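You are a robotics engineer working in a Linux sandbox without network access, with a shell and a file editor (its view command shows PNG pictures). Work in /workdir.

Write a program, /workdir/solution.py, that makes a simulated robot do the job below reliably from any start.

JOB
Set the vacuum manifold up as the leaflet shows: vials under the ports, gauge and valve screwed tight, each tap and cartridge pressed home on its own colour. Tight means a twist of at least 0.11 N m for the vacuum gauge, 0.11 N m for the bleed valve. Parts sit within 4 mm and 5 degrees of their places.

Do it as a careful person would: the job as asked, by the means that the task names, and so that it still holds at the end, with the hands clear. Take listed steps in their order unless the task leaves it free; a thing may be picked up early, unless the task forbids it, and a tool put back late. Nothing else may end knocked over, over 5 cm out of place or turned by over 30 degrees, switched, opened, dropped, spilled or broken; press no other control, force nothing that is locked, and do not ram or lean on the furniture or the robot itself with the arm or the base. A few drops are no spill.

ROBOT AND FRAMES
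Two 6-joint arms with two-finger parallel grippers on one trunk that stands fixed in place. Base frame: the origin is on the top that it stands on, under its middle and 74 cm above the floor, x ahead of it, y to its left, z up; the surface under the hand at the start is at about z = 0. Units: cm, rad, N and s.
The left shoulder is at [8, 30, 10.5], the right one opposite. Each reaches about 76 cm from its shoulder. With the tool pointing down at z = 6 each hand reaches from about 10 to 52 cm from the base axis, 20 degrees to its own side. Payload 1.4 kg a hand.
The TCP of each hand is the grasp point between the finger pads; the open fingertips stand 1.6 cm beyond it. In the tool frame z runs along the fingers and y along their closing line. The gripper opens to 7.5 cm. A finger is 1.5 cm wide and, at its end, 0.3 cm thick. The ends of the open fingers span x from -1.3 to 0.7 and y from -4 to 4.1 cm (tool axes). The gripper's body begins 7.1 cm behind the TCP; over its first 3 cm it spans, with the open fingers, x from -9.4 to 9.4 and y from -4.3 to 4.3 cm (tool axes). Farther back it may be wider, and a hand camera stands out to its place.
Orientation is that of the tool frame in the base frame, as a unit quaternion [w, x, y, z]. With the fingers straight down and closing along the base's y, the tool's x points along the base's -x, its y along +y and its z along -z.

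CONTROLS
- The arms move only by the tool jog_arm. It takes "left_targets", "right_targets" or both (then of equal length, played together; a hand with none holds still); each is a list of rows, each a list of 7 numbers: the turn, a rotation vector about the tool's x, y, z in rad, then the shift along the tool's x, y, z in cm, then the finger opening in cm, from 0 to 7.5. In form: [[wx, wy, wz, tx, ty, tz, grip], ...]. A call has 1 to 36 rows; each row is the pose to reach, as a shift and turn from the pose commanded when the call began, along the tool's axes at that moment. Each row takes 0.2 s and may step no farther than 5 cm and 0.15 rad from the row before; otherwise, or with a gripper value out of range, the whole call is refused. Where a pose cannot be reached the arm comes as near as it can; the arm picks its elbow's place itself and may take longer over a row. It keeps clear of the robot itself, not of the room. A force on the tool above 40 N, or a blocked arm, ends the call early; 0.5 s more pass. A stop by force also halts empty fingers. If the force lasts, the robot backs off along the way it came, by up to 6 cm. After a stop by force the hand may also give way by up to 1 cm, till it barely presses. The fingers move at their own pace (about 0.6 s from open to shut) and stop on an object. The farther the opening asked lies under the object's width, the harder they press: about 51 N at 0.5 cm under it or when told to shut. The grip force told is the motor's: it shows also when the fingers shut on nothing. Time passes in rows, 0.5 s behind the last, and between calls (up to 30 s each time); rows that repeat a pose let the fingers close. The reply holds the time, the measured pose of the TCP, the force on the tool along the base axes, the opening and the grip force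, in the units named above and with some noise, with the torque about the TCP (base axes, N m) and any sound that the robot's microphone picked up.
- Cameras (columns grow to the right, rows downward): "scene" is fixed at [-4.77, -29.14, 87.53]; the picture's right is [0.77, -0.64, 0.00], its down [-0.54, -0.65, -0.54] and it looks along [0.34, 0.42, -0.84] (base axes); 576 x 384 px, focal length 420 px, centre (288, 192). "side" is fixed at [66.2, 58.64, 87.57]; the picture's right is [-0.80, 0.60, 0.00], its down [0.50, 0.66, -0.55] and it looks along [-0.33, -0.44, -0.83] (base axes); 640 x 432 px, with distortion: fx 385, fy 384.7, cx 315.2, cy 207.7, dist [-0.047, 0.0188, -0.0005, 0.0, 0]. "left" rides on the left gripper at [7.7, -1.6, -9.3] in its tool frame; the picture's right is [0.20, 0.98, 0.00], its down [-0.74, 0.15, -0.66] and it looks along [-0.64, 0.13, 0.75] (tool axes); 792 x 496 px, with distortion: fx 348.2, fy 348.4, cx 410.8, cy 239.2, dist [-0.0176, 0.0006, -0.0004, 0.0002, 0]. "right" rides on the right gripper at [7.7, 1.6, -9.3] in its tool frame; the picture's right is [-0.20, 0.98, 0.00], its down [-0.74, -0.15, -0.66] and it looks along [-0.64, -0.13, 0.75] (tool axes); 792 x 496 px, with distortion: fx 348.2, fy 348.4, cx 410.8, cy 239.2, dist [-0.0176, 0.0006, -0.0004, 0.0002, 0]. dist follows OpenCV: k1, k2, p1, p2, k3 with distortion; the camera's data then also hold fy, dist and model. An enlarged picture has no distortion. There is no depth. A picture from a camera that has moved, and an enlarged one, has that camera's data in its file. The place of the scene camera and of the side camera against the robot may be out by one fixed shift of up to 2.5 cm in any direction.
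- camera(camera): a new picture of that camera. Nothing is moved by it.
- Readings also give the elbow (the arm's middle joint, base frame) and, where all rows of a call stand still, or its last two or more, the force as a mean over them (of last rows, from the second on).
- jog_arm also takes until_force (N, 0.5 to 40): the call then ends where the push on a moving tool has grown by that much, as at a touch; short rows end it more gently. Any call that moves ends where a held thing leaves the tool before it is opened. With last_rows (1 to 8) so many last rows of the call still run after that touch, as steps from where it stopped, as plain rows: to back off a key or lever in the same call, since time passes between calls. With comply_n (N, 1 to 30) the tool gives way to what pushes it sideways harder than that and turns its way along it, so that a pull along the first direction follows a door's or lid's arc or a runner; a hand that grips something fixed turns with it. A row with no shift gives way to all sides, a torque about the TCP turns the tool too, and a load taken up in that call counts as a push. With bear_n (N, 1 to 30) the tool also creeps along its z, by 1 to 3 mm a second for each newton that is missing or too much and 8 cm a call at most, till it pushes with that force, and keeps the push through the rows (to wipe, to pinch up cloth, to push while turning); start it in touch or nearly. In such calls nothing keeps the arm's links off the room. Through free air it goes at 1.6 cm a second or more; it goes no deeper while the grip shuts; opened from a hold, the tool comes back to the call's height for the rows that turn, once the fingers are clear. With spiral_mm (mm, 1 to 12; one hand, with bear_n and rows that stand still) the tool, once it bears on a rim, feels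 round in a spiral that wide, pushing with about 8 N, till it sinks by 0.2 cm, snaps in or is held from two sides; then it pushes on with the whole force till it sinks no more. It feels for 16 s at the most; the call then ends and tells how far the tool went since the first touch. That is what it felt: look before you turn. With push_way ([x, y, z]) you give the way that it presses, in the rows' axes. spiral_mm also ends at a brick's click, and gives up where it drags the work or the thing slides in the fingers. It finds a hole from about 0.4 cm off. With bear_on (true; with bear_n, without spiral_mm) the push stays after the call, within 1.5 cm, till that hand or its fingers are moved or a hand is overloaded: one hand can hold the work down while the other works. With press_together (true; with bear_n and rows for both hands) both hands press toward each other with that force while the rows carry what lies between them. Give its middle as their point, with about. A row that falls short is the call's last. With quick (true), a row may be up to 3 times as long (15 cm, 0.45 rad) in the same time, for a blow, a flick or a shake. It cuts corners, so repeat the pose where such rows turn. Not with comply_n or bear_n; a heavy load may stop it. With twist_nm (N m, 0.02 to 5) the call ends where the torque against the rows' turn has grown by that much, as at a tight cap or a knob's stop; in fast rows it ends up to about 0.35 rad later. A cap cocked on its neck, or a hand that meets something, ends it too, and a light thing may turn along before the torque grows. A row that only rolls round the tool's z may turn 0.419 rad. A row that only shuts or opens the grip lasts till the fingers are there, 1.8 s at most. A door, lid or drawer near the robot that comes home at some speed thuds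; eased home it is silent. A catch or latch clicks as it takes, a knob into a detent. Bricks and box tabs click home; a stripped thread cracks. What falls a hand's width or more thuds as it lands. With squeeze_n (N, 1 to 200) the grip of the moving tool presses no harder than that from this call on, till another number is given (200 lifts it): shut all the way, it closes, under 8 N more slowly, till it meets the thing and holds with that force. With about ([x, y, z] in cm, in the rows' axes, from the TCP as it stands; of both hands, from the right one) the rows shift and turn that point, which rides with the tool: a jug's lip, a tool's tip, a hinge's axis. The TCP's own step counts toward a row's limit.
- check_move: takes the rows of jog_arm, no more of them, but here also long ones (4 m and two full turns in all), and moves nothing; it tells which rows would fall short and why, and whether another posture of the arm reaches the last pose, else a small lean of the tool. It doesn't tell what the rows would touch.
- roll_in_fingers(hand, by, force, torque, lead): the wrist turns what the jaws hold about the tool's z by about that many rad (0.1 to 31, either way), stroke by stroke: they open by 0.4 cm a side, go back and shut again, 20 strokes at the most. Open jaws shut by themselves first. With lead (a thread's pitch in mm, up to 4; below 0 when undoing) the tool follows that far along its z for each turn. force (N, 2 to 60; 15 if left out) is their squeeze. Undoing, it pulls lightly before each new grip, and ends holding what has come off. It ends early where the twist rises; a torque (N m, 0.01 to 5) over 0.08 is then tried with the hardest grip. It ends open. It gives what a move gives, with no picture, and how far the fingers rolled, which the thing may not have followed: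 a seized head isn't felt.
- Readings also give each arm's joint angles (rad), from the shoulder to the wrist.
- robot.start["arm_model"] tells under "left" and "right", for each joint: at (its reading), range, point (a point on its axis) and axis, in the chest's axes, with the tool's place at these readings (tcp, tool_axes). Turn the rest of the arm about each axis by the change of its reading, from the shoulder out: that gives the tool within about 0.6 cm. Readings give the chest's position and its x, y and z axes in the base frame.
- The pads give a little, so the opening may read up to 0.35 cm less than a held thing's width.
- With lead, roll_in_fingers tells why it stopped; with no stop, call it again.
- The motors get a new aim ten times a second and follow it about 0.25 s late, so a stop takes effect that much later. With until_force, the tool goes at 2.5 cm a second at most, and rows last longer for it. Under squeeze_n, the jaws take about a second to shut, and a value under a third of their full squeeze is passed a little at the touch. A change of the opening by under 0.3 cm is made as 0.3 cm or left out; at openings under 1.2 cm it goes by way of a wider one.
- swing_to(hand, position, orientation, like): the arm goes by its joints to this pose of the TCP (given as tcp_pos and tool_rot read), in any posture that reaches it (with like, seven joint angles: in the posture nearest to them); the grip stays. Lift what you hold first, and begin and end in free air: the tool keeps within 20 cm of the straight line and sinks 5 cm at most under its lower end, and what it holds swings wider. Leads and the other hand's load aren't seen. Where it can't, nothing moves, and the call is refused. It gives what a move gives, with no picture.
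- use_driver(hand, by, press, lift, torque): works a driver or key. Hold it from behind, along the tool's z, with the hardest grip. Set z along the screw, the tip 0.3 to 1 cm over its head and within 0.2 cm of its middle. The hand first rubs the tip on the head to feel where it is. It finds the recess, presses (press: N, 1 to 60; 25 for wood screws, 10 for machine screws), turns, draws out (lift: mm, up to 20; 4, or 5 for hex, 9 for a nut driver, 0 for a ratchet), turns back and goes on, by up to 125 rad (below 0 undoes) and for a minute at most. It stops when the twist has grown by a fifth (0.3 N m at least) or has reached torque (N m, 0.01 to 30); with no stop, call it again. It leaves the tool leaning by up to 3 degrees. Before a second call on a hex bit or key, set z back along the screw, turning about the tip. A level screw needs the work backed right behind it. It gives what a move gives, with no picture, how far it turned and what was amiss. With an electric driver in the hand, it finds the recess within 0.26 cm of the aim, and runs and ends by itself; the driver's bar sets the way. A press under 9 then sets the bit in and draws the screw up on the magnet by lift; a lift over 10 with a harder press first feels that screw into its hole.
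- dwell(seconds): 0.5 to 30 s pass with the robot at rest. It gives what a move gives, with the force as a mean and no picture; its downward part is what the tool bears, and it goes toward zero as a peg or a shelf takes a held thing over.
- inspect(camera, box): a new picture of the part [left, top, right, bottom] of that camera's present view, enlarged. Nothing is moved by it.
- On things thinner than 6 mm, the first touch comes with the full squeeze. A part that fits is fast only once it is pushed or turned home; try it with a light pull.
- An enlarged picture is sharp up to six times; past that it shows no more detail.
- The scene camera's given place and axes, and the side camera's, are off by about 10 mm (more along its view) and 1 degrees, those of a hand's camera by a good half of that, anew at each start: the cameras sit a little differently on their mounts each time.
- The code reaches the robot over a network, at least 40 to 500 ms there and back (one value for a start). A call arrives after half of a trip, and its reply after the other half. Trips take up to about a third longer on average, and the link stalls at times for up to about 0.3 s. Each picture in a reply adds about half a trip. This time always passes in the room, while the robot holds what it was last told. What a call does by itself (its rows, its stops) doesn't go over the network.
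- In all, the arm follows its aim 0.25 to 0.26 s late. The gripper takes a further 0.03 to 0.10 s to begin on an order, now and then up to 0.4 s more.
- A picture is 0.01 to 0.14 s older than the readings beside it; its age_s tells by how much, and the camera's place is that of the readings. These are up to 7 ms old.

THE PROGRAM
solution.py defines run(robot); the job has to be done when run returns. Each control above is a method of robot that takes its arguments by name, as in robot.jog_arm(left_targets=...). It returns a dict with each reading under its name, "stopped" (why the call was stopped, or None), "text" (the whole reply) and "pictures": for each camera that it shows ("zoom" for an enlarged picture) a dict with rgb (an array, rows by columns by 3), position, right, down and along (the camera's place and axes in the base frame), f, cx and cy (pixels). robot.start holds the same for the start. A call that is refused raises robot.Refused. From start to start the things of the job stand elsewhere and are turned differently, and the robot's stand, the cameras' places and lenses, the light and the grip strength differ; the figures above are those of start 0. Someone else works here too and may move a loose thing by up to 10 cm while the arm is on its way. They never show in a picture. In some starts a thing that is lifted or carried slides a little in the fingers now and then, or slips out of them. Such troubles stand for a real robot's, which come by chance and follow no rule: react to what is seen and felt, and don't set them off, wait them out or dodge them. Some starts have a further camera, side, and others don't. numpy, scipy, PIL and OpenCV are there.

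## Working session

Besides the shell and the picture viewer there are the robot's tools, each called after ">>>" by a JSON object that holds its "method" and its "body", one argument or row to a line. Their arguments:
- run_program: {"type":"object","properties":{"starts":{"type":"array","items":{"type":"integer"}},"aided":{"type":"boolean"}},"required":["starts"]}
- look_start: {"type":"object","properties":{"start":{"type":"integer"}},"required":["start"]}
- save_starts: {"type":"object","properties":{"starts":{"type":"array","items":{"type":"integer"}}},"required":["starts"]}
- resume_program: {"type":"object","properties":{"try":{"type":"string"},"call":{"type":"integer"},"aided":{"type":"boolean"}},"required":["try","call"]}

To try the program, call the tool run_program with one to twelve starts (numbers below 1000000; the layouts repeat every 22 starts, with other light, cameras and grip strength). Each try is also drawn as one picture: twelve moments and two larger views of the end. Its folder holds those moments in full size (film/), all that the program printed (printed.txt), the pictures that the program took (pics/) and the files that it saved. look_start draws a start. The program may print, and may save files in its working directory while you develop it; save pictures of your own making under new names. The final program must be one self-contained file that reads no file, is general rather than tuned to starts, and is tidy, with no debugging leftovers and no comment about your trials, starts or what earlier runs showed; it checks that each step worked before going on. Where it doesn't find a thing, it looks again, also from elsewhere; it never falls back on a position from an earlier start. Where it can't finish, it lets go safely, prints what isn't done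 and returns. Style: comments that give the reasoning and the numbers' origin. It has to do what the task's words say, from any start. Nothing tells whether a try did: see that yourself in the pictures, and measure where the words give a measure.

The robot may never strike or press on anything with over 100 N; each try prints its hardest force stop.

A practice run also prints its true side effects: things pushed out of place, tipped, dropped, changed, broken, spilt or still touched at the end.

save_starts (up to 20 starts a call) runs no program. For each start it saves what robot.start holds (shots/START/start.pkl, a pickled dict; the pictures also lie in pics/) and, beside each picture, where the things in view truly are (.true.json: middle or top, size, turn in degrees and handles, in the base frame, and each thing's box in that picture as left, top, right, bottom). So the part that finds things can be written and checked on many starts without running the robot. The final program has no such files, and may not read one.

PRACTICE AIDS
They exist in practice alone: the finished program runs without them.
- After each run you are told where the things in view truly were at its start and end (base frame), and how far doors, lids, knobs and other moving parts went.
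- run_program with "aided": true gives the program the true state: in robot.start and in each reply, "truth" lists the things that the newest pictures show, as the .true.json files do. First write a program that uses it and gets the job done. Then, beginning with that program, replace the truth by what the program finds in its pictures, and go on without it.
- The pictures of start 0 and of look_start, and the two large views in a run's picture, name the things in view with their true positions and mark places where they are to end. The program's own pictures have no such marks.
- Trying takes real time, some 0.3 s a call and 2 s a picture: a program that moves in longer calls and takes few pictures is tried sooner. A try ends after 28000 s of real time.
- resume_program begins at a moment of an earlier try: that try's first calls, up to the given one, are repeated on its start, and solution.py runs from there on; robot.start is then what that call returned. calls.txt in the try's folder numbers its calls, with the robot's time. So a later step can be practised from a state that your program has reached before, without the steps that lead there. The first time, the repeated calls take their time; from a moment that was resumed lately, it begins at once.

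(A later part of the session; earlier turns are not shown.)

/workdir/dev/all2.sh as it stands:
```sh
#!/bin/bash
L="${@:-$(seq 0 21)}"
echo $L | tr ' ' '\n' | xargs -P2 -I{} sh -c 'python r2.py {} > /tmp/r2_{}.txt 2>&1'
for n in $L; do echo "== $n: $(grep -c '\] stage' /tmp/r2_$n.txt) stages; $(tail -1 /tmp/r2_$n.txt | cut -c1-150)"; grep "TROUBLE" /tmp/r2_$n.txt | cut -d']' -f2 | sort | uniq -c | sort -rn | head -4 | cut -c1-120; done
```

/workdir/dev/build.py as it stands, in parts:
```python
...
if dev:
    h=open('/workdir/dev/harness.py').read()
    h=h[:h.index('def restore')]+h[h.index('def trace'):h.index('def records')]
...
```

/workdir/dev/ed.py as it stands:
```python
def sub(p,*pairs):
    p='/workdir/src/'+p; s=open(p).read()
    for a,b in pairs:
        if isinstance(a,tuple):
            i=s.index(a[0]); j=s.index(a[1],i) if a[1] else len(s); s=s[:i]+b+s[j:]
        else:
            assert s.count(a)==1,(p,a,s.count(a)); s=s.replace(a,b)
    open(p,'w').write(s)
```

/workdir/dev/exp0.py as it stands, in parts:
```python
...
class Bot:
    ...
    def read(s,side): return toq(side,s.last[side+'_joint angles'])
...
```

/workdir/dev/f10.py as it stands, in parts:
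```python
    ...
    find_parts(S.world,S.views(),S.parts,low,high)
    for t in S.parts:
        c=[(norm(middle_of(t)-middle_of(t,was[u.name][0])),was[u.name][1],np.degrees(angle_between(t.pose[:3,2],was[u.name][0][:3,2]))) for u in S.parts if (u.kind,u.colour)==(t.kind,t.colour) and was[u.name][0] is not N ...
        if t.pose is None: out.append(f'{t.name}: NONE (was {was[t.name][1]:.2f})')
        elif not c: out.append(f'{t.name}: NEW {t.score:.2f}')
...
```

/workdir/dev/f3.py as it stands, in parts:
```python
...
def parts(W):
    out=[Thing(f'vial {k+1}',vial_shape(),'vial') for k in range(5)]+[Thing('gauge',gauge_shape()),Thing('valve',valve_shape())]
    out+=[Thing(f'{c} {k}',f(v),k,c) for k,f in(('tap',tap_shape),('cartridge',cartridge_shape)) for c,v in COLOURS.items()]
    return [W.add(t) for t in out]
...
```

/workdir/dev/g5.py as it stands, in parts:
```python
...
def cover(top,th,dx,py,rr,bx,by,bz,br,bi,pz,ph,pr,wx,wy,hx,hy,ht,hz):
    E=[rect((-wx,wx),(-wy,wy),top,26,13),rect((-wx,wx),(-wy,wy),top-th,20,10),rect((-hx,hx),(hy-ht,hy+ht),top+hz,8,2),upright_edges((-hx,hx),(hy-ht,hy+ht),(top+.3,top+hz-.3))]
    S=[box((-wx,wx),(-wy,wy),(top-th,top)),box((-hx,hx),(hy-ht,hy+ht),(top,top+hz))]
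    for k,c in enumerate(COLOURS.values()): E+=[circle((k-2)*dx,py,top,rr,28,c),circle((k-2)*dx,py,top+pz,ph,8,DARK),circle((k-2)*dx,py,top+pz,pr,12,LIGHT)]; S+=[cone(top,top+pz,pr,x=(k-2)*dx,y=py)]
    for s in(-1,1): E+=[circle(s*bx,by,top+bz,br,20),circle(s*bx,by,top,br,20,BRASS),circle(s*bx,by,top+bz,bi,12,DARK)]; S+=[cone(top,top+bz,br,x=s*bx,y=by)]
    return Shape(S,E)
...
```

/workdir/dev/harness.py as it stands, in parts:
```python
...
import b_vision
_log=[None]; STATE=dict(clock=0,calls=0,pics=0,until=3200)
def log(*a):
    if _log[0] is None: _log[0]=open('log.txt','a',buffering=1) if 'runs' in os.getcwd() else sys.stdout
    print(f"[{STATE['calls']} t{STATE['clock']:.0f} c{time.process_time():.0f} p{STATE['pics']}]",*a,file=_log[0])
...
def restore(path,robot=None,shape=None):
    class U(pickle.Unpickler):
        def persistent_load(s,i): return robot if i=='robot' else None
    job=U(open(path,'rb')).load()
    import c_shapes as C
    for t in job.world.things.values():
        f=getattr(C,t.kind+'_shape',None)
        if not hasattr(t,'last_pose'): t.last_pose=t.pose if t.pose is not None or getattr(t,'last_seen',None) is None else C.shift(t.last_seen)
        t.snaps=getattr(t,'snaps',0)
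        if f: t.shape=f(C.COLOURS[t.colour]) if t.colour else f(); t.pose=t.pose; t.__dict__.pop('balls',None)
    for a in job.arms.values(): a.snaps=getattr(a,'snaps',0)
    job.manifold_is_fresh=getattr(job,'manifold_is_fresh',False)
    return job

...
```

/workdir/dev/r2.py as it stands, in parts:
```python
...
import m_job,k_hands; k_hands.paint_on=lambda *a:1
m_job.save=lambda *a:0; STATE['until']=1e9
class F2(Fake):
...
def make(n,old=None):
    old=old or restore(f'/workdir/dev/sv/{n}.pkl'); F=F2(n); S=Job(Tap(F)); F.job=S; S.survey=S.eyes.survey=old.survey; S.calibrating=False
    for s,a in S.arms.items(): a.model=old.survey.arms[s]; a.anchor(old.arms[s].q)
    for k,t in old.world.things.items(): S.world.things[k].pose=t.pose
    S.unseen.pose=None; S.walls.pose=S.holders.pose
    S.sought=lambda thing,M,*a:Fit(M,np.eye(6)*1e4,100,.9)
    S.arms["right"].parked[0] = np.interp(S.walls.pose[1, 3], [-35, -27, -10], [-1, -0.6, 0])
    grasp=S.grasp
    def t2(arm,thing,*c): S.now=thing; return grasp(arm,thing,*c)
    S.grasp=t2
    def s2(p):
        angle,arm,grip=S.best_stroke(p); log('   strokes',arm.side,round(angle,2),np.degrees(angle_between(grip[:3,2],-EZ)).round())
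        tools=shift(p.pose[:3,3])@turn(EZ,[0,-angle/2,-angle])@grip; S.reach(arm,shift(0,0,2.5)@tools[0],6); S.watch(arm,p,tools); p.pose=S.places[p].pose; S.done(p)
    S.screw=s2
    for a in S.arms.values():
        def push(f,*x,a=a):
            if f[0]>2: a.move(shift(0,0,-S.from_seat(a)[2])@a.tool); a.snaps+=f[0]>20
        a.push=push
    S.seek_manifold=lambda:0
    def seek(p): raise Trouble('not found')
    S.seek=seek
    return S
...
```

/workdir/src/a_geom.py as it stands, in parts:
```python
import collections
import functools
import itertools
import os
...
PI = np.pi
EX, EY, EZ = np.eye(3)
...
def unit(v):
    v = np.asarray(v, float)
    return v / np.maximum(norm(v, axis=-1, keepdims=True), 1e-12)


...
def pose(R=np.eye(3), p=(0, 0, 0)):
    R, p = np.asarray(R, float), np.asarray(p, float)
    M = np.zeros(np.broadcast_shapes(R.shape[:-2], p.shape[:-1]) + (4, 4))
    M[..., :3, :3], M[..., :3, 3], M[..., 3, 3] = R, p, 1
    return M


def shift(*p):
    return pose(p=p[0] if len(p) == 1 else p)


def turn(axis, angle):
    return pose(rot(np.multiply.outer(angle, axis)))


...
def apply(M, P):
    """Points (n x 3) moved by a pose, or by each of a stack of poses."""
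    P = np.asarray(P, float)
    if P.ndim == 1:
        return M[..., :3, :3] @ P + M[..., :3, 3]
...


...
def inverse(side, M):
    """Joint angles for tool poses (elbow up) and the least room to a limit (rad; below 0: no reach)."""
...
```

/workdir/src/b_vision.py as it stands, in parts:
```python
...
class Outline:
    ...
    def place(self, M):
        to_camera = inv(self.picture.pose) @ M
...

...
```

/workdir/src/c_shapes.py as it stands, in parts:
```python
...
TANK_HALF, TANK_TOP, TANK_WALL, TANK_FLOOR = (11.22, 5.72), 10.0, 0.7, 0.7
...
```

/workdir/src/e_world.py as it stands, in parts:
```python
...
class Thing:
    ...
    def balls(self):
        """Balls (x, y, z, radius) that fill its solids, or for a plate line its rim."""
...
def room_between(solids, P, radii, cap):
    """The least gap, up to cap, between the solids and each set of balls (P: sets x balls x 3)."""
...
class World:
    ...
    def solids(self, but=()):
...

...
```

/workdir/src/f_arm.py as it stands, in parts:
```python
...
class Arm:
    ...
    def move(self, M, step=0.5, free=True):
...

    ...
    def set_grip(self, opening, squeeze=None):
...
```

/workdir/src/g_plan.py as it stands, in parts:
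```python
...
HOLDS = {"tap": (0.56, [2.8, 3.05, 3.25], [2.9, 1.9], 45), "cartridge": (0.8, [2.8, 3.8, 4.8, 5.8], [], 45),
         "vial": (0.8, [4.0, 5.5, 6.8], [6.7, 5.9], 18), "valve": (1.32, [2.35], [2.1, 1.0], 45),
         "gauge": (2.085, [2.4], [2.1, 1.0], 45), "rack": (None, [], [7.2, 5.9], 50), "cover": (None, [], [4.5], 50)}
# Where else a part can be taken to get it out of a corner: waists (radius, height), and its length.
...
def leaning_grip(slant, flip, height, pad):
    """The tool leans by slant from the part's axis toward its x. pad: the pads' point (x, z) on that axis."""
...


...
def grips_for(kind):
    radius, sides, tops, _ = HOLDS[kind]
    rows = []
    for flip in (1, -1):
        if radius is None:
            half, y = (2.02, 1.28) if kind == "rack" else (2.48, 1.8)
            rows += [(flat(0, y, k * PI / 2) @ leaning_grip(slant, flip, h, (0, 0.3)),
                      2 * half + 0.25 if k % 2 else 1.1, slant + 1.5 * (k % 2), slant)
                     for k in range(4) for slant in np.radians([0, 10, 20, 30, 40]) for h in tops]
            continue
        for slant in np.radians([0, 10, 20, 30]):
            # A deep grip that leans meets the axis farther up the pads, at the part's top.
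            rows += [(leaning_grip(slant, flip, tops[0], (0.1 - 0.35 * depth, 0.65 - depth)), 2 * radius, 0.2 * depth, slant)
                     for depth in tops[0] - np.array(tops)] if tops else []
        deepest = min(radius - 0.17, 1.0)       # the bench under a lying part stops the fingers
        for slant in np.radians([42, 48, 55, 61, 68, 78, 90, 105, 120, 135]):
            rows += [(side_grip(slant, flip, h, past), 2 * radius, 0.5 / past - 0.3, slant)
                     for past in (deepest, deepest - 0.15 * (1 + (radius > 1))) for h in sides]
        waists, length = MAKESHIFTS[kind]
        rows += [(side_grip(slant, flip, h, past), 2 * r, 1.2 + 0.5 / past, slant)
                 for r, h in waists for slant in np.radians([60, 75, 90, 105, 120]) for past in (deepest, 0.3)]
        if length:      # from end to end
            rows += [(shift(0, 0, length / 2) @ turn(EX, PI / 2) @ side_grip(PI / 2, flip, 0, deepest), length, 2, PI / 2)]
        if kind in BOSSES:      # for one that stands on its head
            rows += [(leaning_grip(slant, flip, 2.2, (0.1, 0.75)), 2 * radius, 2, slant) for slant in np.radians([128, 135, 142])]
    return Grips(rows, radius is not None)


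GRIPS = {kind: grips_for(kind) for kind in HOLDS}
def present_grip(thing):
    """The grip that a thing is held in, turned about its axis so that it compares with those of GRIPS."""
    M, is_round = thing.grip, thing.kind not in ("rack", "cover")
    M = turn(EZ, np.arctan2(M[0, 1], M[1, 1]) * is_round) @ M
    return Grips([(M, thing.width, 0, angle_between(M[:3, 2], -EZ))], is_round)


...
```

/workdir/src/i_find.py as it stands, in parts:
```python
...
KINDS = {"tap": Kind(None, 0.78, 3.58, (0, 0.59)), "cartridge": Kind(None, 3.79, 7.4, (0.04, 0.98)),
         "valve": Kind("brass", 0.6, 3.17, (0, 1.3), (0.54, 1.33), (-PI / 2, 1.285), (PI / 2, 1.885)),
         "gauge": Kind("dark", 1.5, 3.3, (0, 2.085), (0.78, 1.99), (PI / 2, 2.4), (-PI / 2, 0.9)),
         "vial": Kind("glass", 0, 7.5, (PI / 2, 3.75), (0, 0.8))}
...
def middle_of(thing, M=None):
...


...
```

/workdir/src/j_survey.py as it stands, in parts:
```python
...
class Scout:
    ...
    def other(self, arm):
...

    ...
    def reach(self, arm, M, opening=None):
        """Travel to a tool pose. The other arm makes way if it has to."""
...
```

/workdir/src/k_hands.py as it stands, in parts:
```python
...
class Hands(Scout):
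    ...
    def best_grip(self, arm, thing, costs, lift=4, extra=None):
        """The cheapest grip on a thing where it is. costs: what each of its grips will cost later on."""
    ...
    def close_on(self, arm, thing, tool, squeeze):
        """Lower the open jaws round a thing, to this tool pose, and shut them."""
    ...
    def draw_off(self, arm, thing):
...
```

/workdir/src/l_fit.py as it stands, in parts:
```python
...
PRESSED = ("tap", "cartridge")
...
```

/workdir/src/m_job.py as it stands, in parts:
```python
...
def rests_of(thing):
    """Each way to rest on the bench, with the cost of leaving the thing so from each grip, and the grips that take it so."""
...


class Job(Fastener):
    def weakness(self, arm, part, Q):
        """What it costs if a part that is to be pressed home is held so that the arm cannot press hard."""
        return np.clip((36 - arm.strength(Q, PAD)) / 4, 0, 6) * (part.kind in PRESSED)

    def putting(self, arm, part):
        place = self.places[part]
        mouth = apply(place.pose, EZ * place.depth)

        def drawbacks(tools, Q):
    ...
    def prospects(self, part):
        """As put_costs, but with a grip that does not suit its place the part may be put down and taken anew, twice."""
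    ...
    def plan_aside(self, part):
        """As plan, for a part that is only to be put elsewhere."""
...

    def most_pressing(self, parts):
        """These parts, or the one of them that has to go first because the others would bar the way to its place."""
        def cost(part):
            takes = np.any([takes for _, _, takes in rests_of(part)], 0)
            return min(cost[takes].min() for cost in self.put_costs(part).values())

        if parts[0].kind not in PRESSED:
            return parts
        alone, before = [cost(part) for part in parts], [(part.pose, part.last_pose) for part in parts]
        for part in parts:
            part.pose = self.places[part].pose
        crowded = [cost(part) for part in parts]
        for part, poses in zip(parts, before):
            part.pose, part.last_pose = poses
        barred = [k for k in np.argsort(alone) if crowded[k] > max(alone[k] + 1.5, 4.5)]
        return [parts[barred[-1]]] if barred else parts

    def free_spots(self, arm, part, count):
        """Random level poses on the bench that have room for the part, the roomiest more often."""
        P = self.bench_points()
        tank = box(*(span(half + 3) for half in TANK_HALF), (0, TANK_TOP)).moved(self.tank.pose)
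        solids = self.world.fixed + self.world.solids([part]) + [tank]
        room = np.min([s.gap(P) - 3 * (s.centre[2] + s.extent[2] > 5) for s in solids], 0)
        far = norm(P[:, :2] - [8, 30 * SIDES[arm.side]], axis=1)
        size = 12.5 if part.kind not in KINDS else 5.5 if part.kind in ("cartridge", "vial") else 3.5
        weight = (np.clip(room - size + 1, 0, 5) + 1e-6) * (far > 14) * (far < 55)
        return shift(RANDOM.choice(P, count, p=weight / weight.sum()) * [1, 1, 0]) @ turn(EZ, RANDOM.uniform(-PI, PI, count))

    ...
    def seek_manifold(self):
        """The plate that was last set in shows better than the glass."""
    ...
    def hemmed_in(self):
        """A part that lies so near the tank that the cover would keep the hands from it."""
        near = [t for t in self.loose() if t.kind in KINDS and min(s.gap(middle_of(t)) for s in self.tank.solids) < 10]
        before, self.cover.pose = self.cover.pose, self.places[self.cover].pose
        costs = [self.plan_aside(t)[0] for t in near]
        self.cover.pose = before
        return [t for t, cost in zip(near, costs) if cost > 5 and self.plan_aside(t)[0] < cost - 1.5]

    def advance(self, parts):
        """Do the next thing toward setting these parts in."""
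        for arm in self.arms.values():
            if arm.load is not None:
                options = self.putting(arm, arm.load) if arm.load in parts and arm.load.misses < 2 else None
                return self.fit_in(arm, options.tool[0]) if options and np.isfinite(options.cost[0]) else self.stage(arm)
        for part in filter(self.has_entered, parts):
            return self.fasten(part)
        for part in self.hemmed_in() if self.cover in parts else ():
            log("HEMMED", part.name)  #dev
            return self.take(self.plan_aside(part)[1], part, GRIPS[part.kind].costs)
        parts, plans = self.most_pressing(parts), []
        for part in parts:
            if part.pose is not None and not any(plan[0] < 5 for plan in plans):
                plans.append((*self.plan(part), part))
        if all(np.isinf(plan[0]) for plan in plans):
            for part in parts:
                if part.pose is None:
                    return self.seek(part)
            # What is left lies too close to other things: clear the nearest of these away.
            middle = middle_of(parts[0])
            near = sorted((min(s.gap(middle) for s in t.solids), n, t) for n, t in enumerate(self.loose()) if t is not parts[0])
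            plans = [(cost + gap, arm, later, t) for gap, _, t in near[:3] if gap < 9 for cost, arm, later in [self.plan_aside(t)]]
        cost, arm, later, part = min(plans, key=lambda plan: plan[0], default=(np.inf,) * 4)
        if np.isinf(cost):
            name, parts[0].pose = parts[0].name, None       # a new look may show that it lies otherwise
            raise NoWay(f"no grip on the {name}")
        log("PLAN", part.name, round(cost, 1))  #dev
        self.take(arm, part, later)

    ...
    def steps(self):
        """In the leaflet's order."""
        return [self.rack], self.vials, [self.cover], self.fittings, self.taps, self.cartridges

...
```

```bash
cd /workdir/dev; grep -n "^import\|^from" ../src/a_geom.py; grep -n "^TANK\|^COVER\|^RACK\|^VIAL" ../src/c_shapes.py; cat > /tmp/e1.py <<'EOF'
import sys; sys.path.insert(0,'/workdir/dev')
from ed import sub
sub('a_geom.py',('import collections\n','import collections\nimport contextlib\n'))
sub('g_plan.py',
('''"rack": (None, [], [7.2, 5.9], 50), "cover": (None, [], [4.5], 50)}''','''"rack": (None, [], [7.2, 5.9], 50), "cover": (None, [], [4.5], 50),
         "tank": (None, [], [TANK_TOP - 0.9], 50)}'''),
('''        if radius is None:
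''','''        if kind == "tank":      # by the middle of a wall
            rows += [(turn(EZ, k * PI / 2) @ shift(0, TANK_HALF[1 - k % 2] - TANK_WALL / 2, 0) @ leaning_grip(slant, flip, tops[0], (0, 0.3)),
                      TANK_WALL, slant, slant) for k in range(4) for slant in np.radians([0, 15, 30])]
            continue
        if radius is None:
'''),
('''    M, is_round = thing.grip, thing.kind not in ("rack", "cover")''','''    M, is_round = thing.grip, HOLDS[thing.kind][0] is not None'''))
sub('m_job.py',
(('''    def most_pressing(self, parts):''','''    def free_spots'''),
'''    @contextlib.contextmanager
    def as_if_set(self, parts):
        """For a look ahead: these parts are in their places meanwhile."""
        before, built = [(part.pose, part.last_pose) for part in parts], self.built
        for part in parts:
            part.pose, self.built = self.places[part].pose, self.built + [part]
        try:
            yield
        finally:
            self.built = built
            for part, poses in zip(parts, before):
                part.pose, part.last_pose = poses

    def effort(self, part):
        """What it would cost to set a part in that lay in the open: 1 to 5 where its place is in good reach."""
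        return min(cost[rests_of(part)[0][2]].min() for cost in self.prospects(part).values())

    def most_pressing(self, parts):
        """These parts, or the one of them that has to go first because the others would bar the way to its place."""
        if parts[0].kind not in PRESSED:
            return parts
        with self.as_if_set(parts):
            crowded = {part: self.effort(part) for part in parts}
        hard = {part: self.effort(part) for part in parts if crowded[part] > 4.5}
        barred = [part for part in hard if crowded[part] > hard[part] + 1.5]
        return [max(barred, key=hard.get)] if barred else parts

    def worst_effort(self, move):
        """That of the parts at the manifold's ends, were the tank moved so."""
        before, worst = self.tank.pose, 0
        self.tank.pose = move @ before
        with contextlib.ExitStack() as ahead:
            ahead.enter_context(self.as_if_set([self.rack, self.cover]))
            for step in (self.fittings, self.taps, self.cartridges):
                worst = max(worst, self.effort(step[0]), self.effort(step[-1]))
                ahead.enter_context(self.as_if_set(step))
        self.tank.pose = before
        return worst

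    def make_reachable(self):
        """A port next to one arm's foot is too near for that arm and too far for the other. Then the empty tank is drawn
        a little way off by a wall, which is lifted by a hair so that the tank cannot tip."""
        tank, choices = self.tank, []
        present, walls = self.worst_effort(np.eye(4)), unit(GRIPS["tank"].poses[:, :3, 3] * [1, 1, 0])
        for outward in (EX, EY, -EX, -EY) if present > 6 else ():
            way = TANK_SHIFT * tank.pose[:3, :3] @ outward
            swept = apply(shift(np.outer([0.5, 1], way)) @ tank.pose, tank.balls[:, :3])
            if room_between(self.world.fixed + self.world.solids([tank]), swept, tank.balls[:, 3], 1).min() > 0.7:
                costs, effort = np.where(walls @ outward > 0.9, GRIPS["tank"].costs, np.inf), self.worst_effort(shift(way))
                for arm in self.arms.values():
                    grasp = self.best_grip(arm, tank, costs, 2, lambda tools, Q: 99 * (inverse(arm.side, shift(way) @ tools)[1] < 0.07))
                    choices += [(effort + 0.2 * grasp.cost, arm, grasp, way)] * bool(grasp.cost < 20 and effort < present - 1)
        log("EFFORT", round(present, 1), [(round(c[0], 1), c[1].side, c[3]) for c in choices])  #dev
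        if not choices:
            return
        _, arm, grasp, way = min(choices, key=lambda choice: choice[0])
        before, tank.width = tank.pose, grasp.width
        self.reach(arm, shift(0, 0, 3) @ grasp.tool, 3.4)
        try:
            self.close_on(arm, tank, grasp.tool, HOLDS["tank"][3])
            start, aim = arm.tool, shift(EZ) @ grasp.tool
            arm.move(aim, 0.35, False)
            for _ in range(2):      # the second pull makes up for what the arm has given way
                aim = shift((way - (arm.tool - start)[:3, 3]) * [0.9, 0.9, 0]) @ aim
                arm.move(aim, 0.3, False)
                log("   drawn", (arm.tool - start)[:3, 3], arm.force, arm.opening)  #dev
            drawn = shift((arm.tool - start)[:3, 3] * [1, 1, 0])
            arm.move(drawn @ grasp.tool, 0.3, False)
            before = drawn @ before
        finally:
            tank.pose = before
            arm.set_grip(3.4)
            self.draw_off(arm, tank)
        self.seek_manifold()

'''),
('''        before, self.cover.pose = self.cover.pose, self.places[self.cover].pose
        costs = [self.plan_aside(t)[0] for t in near]
        self.cover.pose = before
''','''        with self.as_if_set([self.cover]):
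            costs = [self.plan_aside(t)[0] for t in near]
'''),
('''        for part in filter(self.has_entered, parts):
''','''        if not self.tank_is_settled:
            self.tank_is_settled = True
            return self.make_reachable()
        for part in filter(self.has_entered, parts):
'''),
('''class Job(Fastener):
''','''TANK_SHIFT = 3.6        # cm. The tank may end up to 5 cm from where it stood, and the work nudges it by some millimetres.


class Job(Fastener):
    def __init__(self, robot):
        super().__init__(robot)
        self.tank_is_settled = False

'''))
s=open('/workdir/dev/harness.py').read()
s=s.replace("    job.manifold_is_fresh=","    job.tank_is_settled=getattr(job,'tank_is_settled',True); job.manifold_is_fresh=")
open('/workdir/dev/harness.py','w').write(s)
s=open('/workdir/dev/r2.py').read()
s=s.replace("    S.grasp=t2\n","    S.grasp=t2; S.now=S.tank\n").replace("    S.unseen.pose=None;","    for t in S.parts:\n        if t.pose is not None: t.pose=shift(0,0,max(KINDS[t.kind].rests[:,1].min()-.08-middle_of(t)[2],0))@t.pose\n    S.unseen.pose=None;")
open('/workdir/dev/r2.py','w').write(s)
EOF
python /tmp/e1.py; time ./all2.sh; grep -h -A3 EFFORT /tmp/r2_0.txt /tmp/r2_11.txt | cut -c1-250;  grep -h EFFORT /tmp/r2_*.txt | awk '{printf "%s ",$6}'
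```

```text
1:import collections
2:import functools
3:import itertools
4:import os
5:import re
8:import cv2
9:import numpy as np
10:from scipy import fft, ndimage
11:from scipy.optimize import least_squares
12:from scipy.spatial.transform import Rotation
94:COVER_UNDER, COVER_TOP, PORT_TOP, BOSS_TOP = 2.0, 3.2, 4.05, 4.1
95:RACK_FLOOR, VIAL_SEAT, RACK_TOP = 0.25, 0.43, 4.6
123:TANK_HALF, TANK_TOP, TANK_WALL, TANK_FLOOR = (11.22, 5.72), 10.0, 0.7, 0.7
== 0: 11 stages; [603 t1046 c46 p180] END []
== 1: 5 stages; [524 t891 c36 p158] END []
== 2: 3 stages; [479 t839 c34 p152] END []
== 3: 5 stages; [525 t899 c48 p162] END []
== 4: 3 stages; [490 t826 c31 p152] END []
== 5: 3 stages; [472 t767 c26 p152] END []
== 6: 8 stages; [573 t1029 c47 p175] END []
== 7: 4 stages; [527 t897 c33 p163] END []
== 8: 4 stages; [506 t908 c38 p155] END []
== 9: 3 stages; [486 t836 c30 p154] END []
== 10: 5 stages; [514 t820 c35 p162] END []
== 11: 9 stages; [578 t1019 c62 p170] END []
      2  TROUBLE no free way for the left arm
== 12: 4 stages; [515 t894 c31 p159] END []
== 13: 7 stages; [546 t947 c35 p164] END []
== 14: 5 stages; [516 t863 c36 p160] END []
== 15: 2 stages; [474 t786 c38 p151] END []
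== 16: 7 stages; [544 t990 c41 p164] END []
== 17: 8 stages; [557 t916 c41 p171] END []
== 18: 3 stages; [490 t893 c36 p152] END []
== 19: 6 stages; [534 t949 c35 p161] END []
== 20: 3 stages; [517 t918 c32 p158] END []
== 21: 2 stages; [476 t776 c34 p153] END []
[2 t0 c2 p0] EFFORT 7.7 [(np.float64(5.4), 'left', array([3.53, 0.68, 0.  ]))]
[5 t9 c2 p0]    close on [ 0.01 -0.   -0.04] [ 0.01 -0.   -0.04] spare 1.35
[6 t10 c2 p0]    opening 0.7 want 0.7
[8 t14 c2 p0]    drawn [3.18 0.62 1.03] [-0.4  0.2  0.7] 0.7
--
[2 t0 c3 p0] EFFORT 13.0 [(np.float64(7.9), 'left', array([ 0.23, -3.59, -0.  ])), (np.float64(8.0), 'right', array([ 0.23, -3.59, -0.  ])), (np.float64(7.1), 'left', array([ 3.59,  0.23, -0.  ]))]
[5 t7 c3 p0]    close on [ 0.01 -0.   -0.04] [ 0.01 -0.   -0.04] spare 1.35
[6 t8 c3 p0]    opening 0.7 want 0.7
[8 t12 c3 p0]    drawn [3.24 0.21 1.04] [-0.4  0.   0.4] 0.7
7.7 2.7 3.5 13.0 3.7 2.9 2.7 2.9 3.0 2.6 2.9 4.3 3.0 2.9 2.9 4.4 2.8 2.8 5.3 3.1 2.9 2.7 
real	7m13.852s
user	13m4.089s
sys	0m43.342s
```

```bash
cd /workdir/dev; grep -B3 -A4 "TROUBLE" /tmp/r2_11.txt | cut -c1-170; grep -E "stage|SET" /tmp/r2_11.txt | cut -d']' -f2 | cut -c1-40 | tr '\n' ';'
```

```text
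[433 t759 c38 p127]    close on [ 0.02  0.   -0.03] [ 0.02  0.   -0.03] spare 0.9
[434 t760 c38 p127]    opening 1.6 want 1.6
[436 t761 c38 p128]    in hand 0.9 100 [ 0. -0.  0.  0. -0. -0.] opening 1.6
[436 t761 c44 p128] TROUBLE no free way for the left arm
[436 t761 c51 p128] TROUBLE no free way for the left arm
[436 t761 c51 p128] stage yellow cartridge 9 cost 4.6 [34.   54.59  0.98] slope 0.04
[439 t775 c51 p129]    in hand 0.9 100 [-0. -0. -0.  0.  0.  0.] opening 1.6
[442 t780 c52 p129] PLAN yellow cartridge 2.4
[446 t791 c52 p130] take yellow cartridge left slant 42 width 1.6 open 3.4 askew 0 score 0.9 100 moved [0. 0. 0.] at [34.   54.59  0.98]
 SET rack; SET vial 1; SET vial 2; SET vial 3; SET vial 4; SET vial 5; SET cover; SET gauge; stage valve 48 cost 6.9 [ 11.5  -10.41 ; SET valve; SET yellow tap; stage green tap 14 cost 7.7 [16.5  -2.9; SET green tap; stage purple tap 40 cost 5.8 [ 24.   -2; SET purple tap; stage blue tap 22 cost 7.0 [19.   47.09; SET blue tap; stage red tap 8 cost 4.8 [ 31.5  -22.91; SET red tap; SET red cartridge; stage yellow cartridge 9 cost 4.6 [34. ; SET yellow cartridge; stage green cartridge 8 cost 3.9 [24.  ; SET green cartridge; stage blue cartridge 40 cost 4.6 [ 26.5; SET blue cartridge; stage purple cartridge 40 cost 7.4 [16.; SET purple cartridge;
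```

```bash
cd /workdir/dev; cat > /tmp/e1.py <<'EOF'
import sys; sys.path.insert(0,'/workdir/dev')
from ed import sub
sub('m_job.py',
('''        return [self.rack], self.vials,''','''        if STATE.get("short"):  #dev
            return [self.rack], [self.cover], self.taps[:3], self.cartridges[:3]  #dev
        return [self.rack], self.vials,'''))
EOF
python /tmp/e1.py; sed -i 's/until=3200)/until=1300,short=True)/' harness.py; sed -i "s/STATE\['until'\]=1e9/STATE.update(until=1e9,short=False)/" r2.py; cat build.py; python build.py dev; cd ..; python -c "import solution"; cp solution.py old/b015.py; cp -r src old/src015
```

```text
"""build.py [dev]: join src/*.py into solution.py. dev keeps the logging and inlines its helpers."""
import sys,glob,re,ast
dev='dev' in sys.argv[1:]
HEAD=open('/workdir/src/head.txt').read()
out=[]
for f in sorted(glob.glob('/workdir/src/?_*.py')):
    L=[l for l in open(f).read().split('\n') if not (l.endswith('#dev') and (not dev or re.match(r'(from \w+ )?import ',l)))]
    out.append('\n'.join(L).strip('\n'))
text=HEAD+'\n\n\n'.join(out)+'\n'
if dev:
    h=open('/workdir/dev/harness.py').read()
    h=h[:h.index('def restore')]+h[h.index('def trace'):h.index('def records')]
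    h=h.replace("sys.path[:0]=['/workdir/src','/workdir/dev']\n",'').replace('import b_vision\n','').replace('b_vision.','')
    h=h[:h.index('def getattr_')]+'Picture.__getstate__=getstate\n'+h[h.index('class P(pickle'):]
    h=re.sub(r'\bP\(','Saver(',h).replace('def init(','def picture_init(').replace('__init__=init','__init__=picture_init')
    text+='\n'+h+'''
import types
_m=types.ModuleType('m_job'); _m.__dict__.update(globals()); sys.modules['m_job']=_m
for _c in list(globals().values()):
    if isinstance(_c,type) and _c.__module__==Thing.__module__ and _c is not Thing: _c.__module__='m_job'
Thing.__module__='m_job'
'''
names=[n.name for n in ast.parse(text).body if isinstance(n,(ast.FunctionDef,ast.ClassDef))]
print('twice:',{n for n in names if names.count(n)>1},'lines',text.count('\n'))
open('/workdir/solution.py','w').write(text)
twice: set() lines 3419
```

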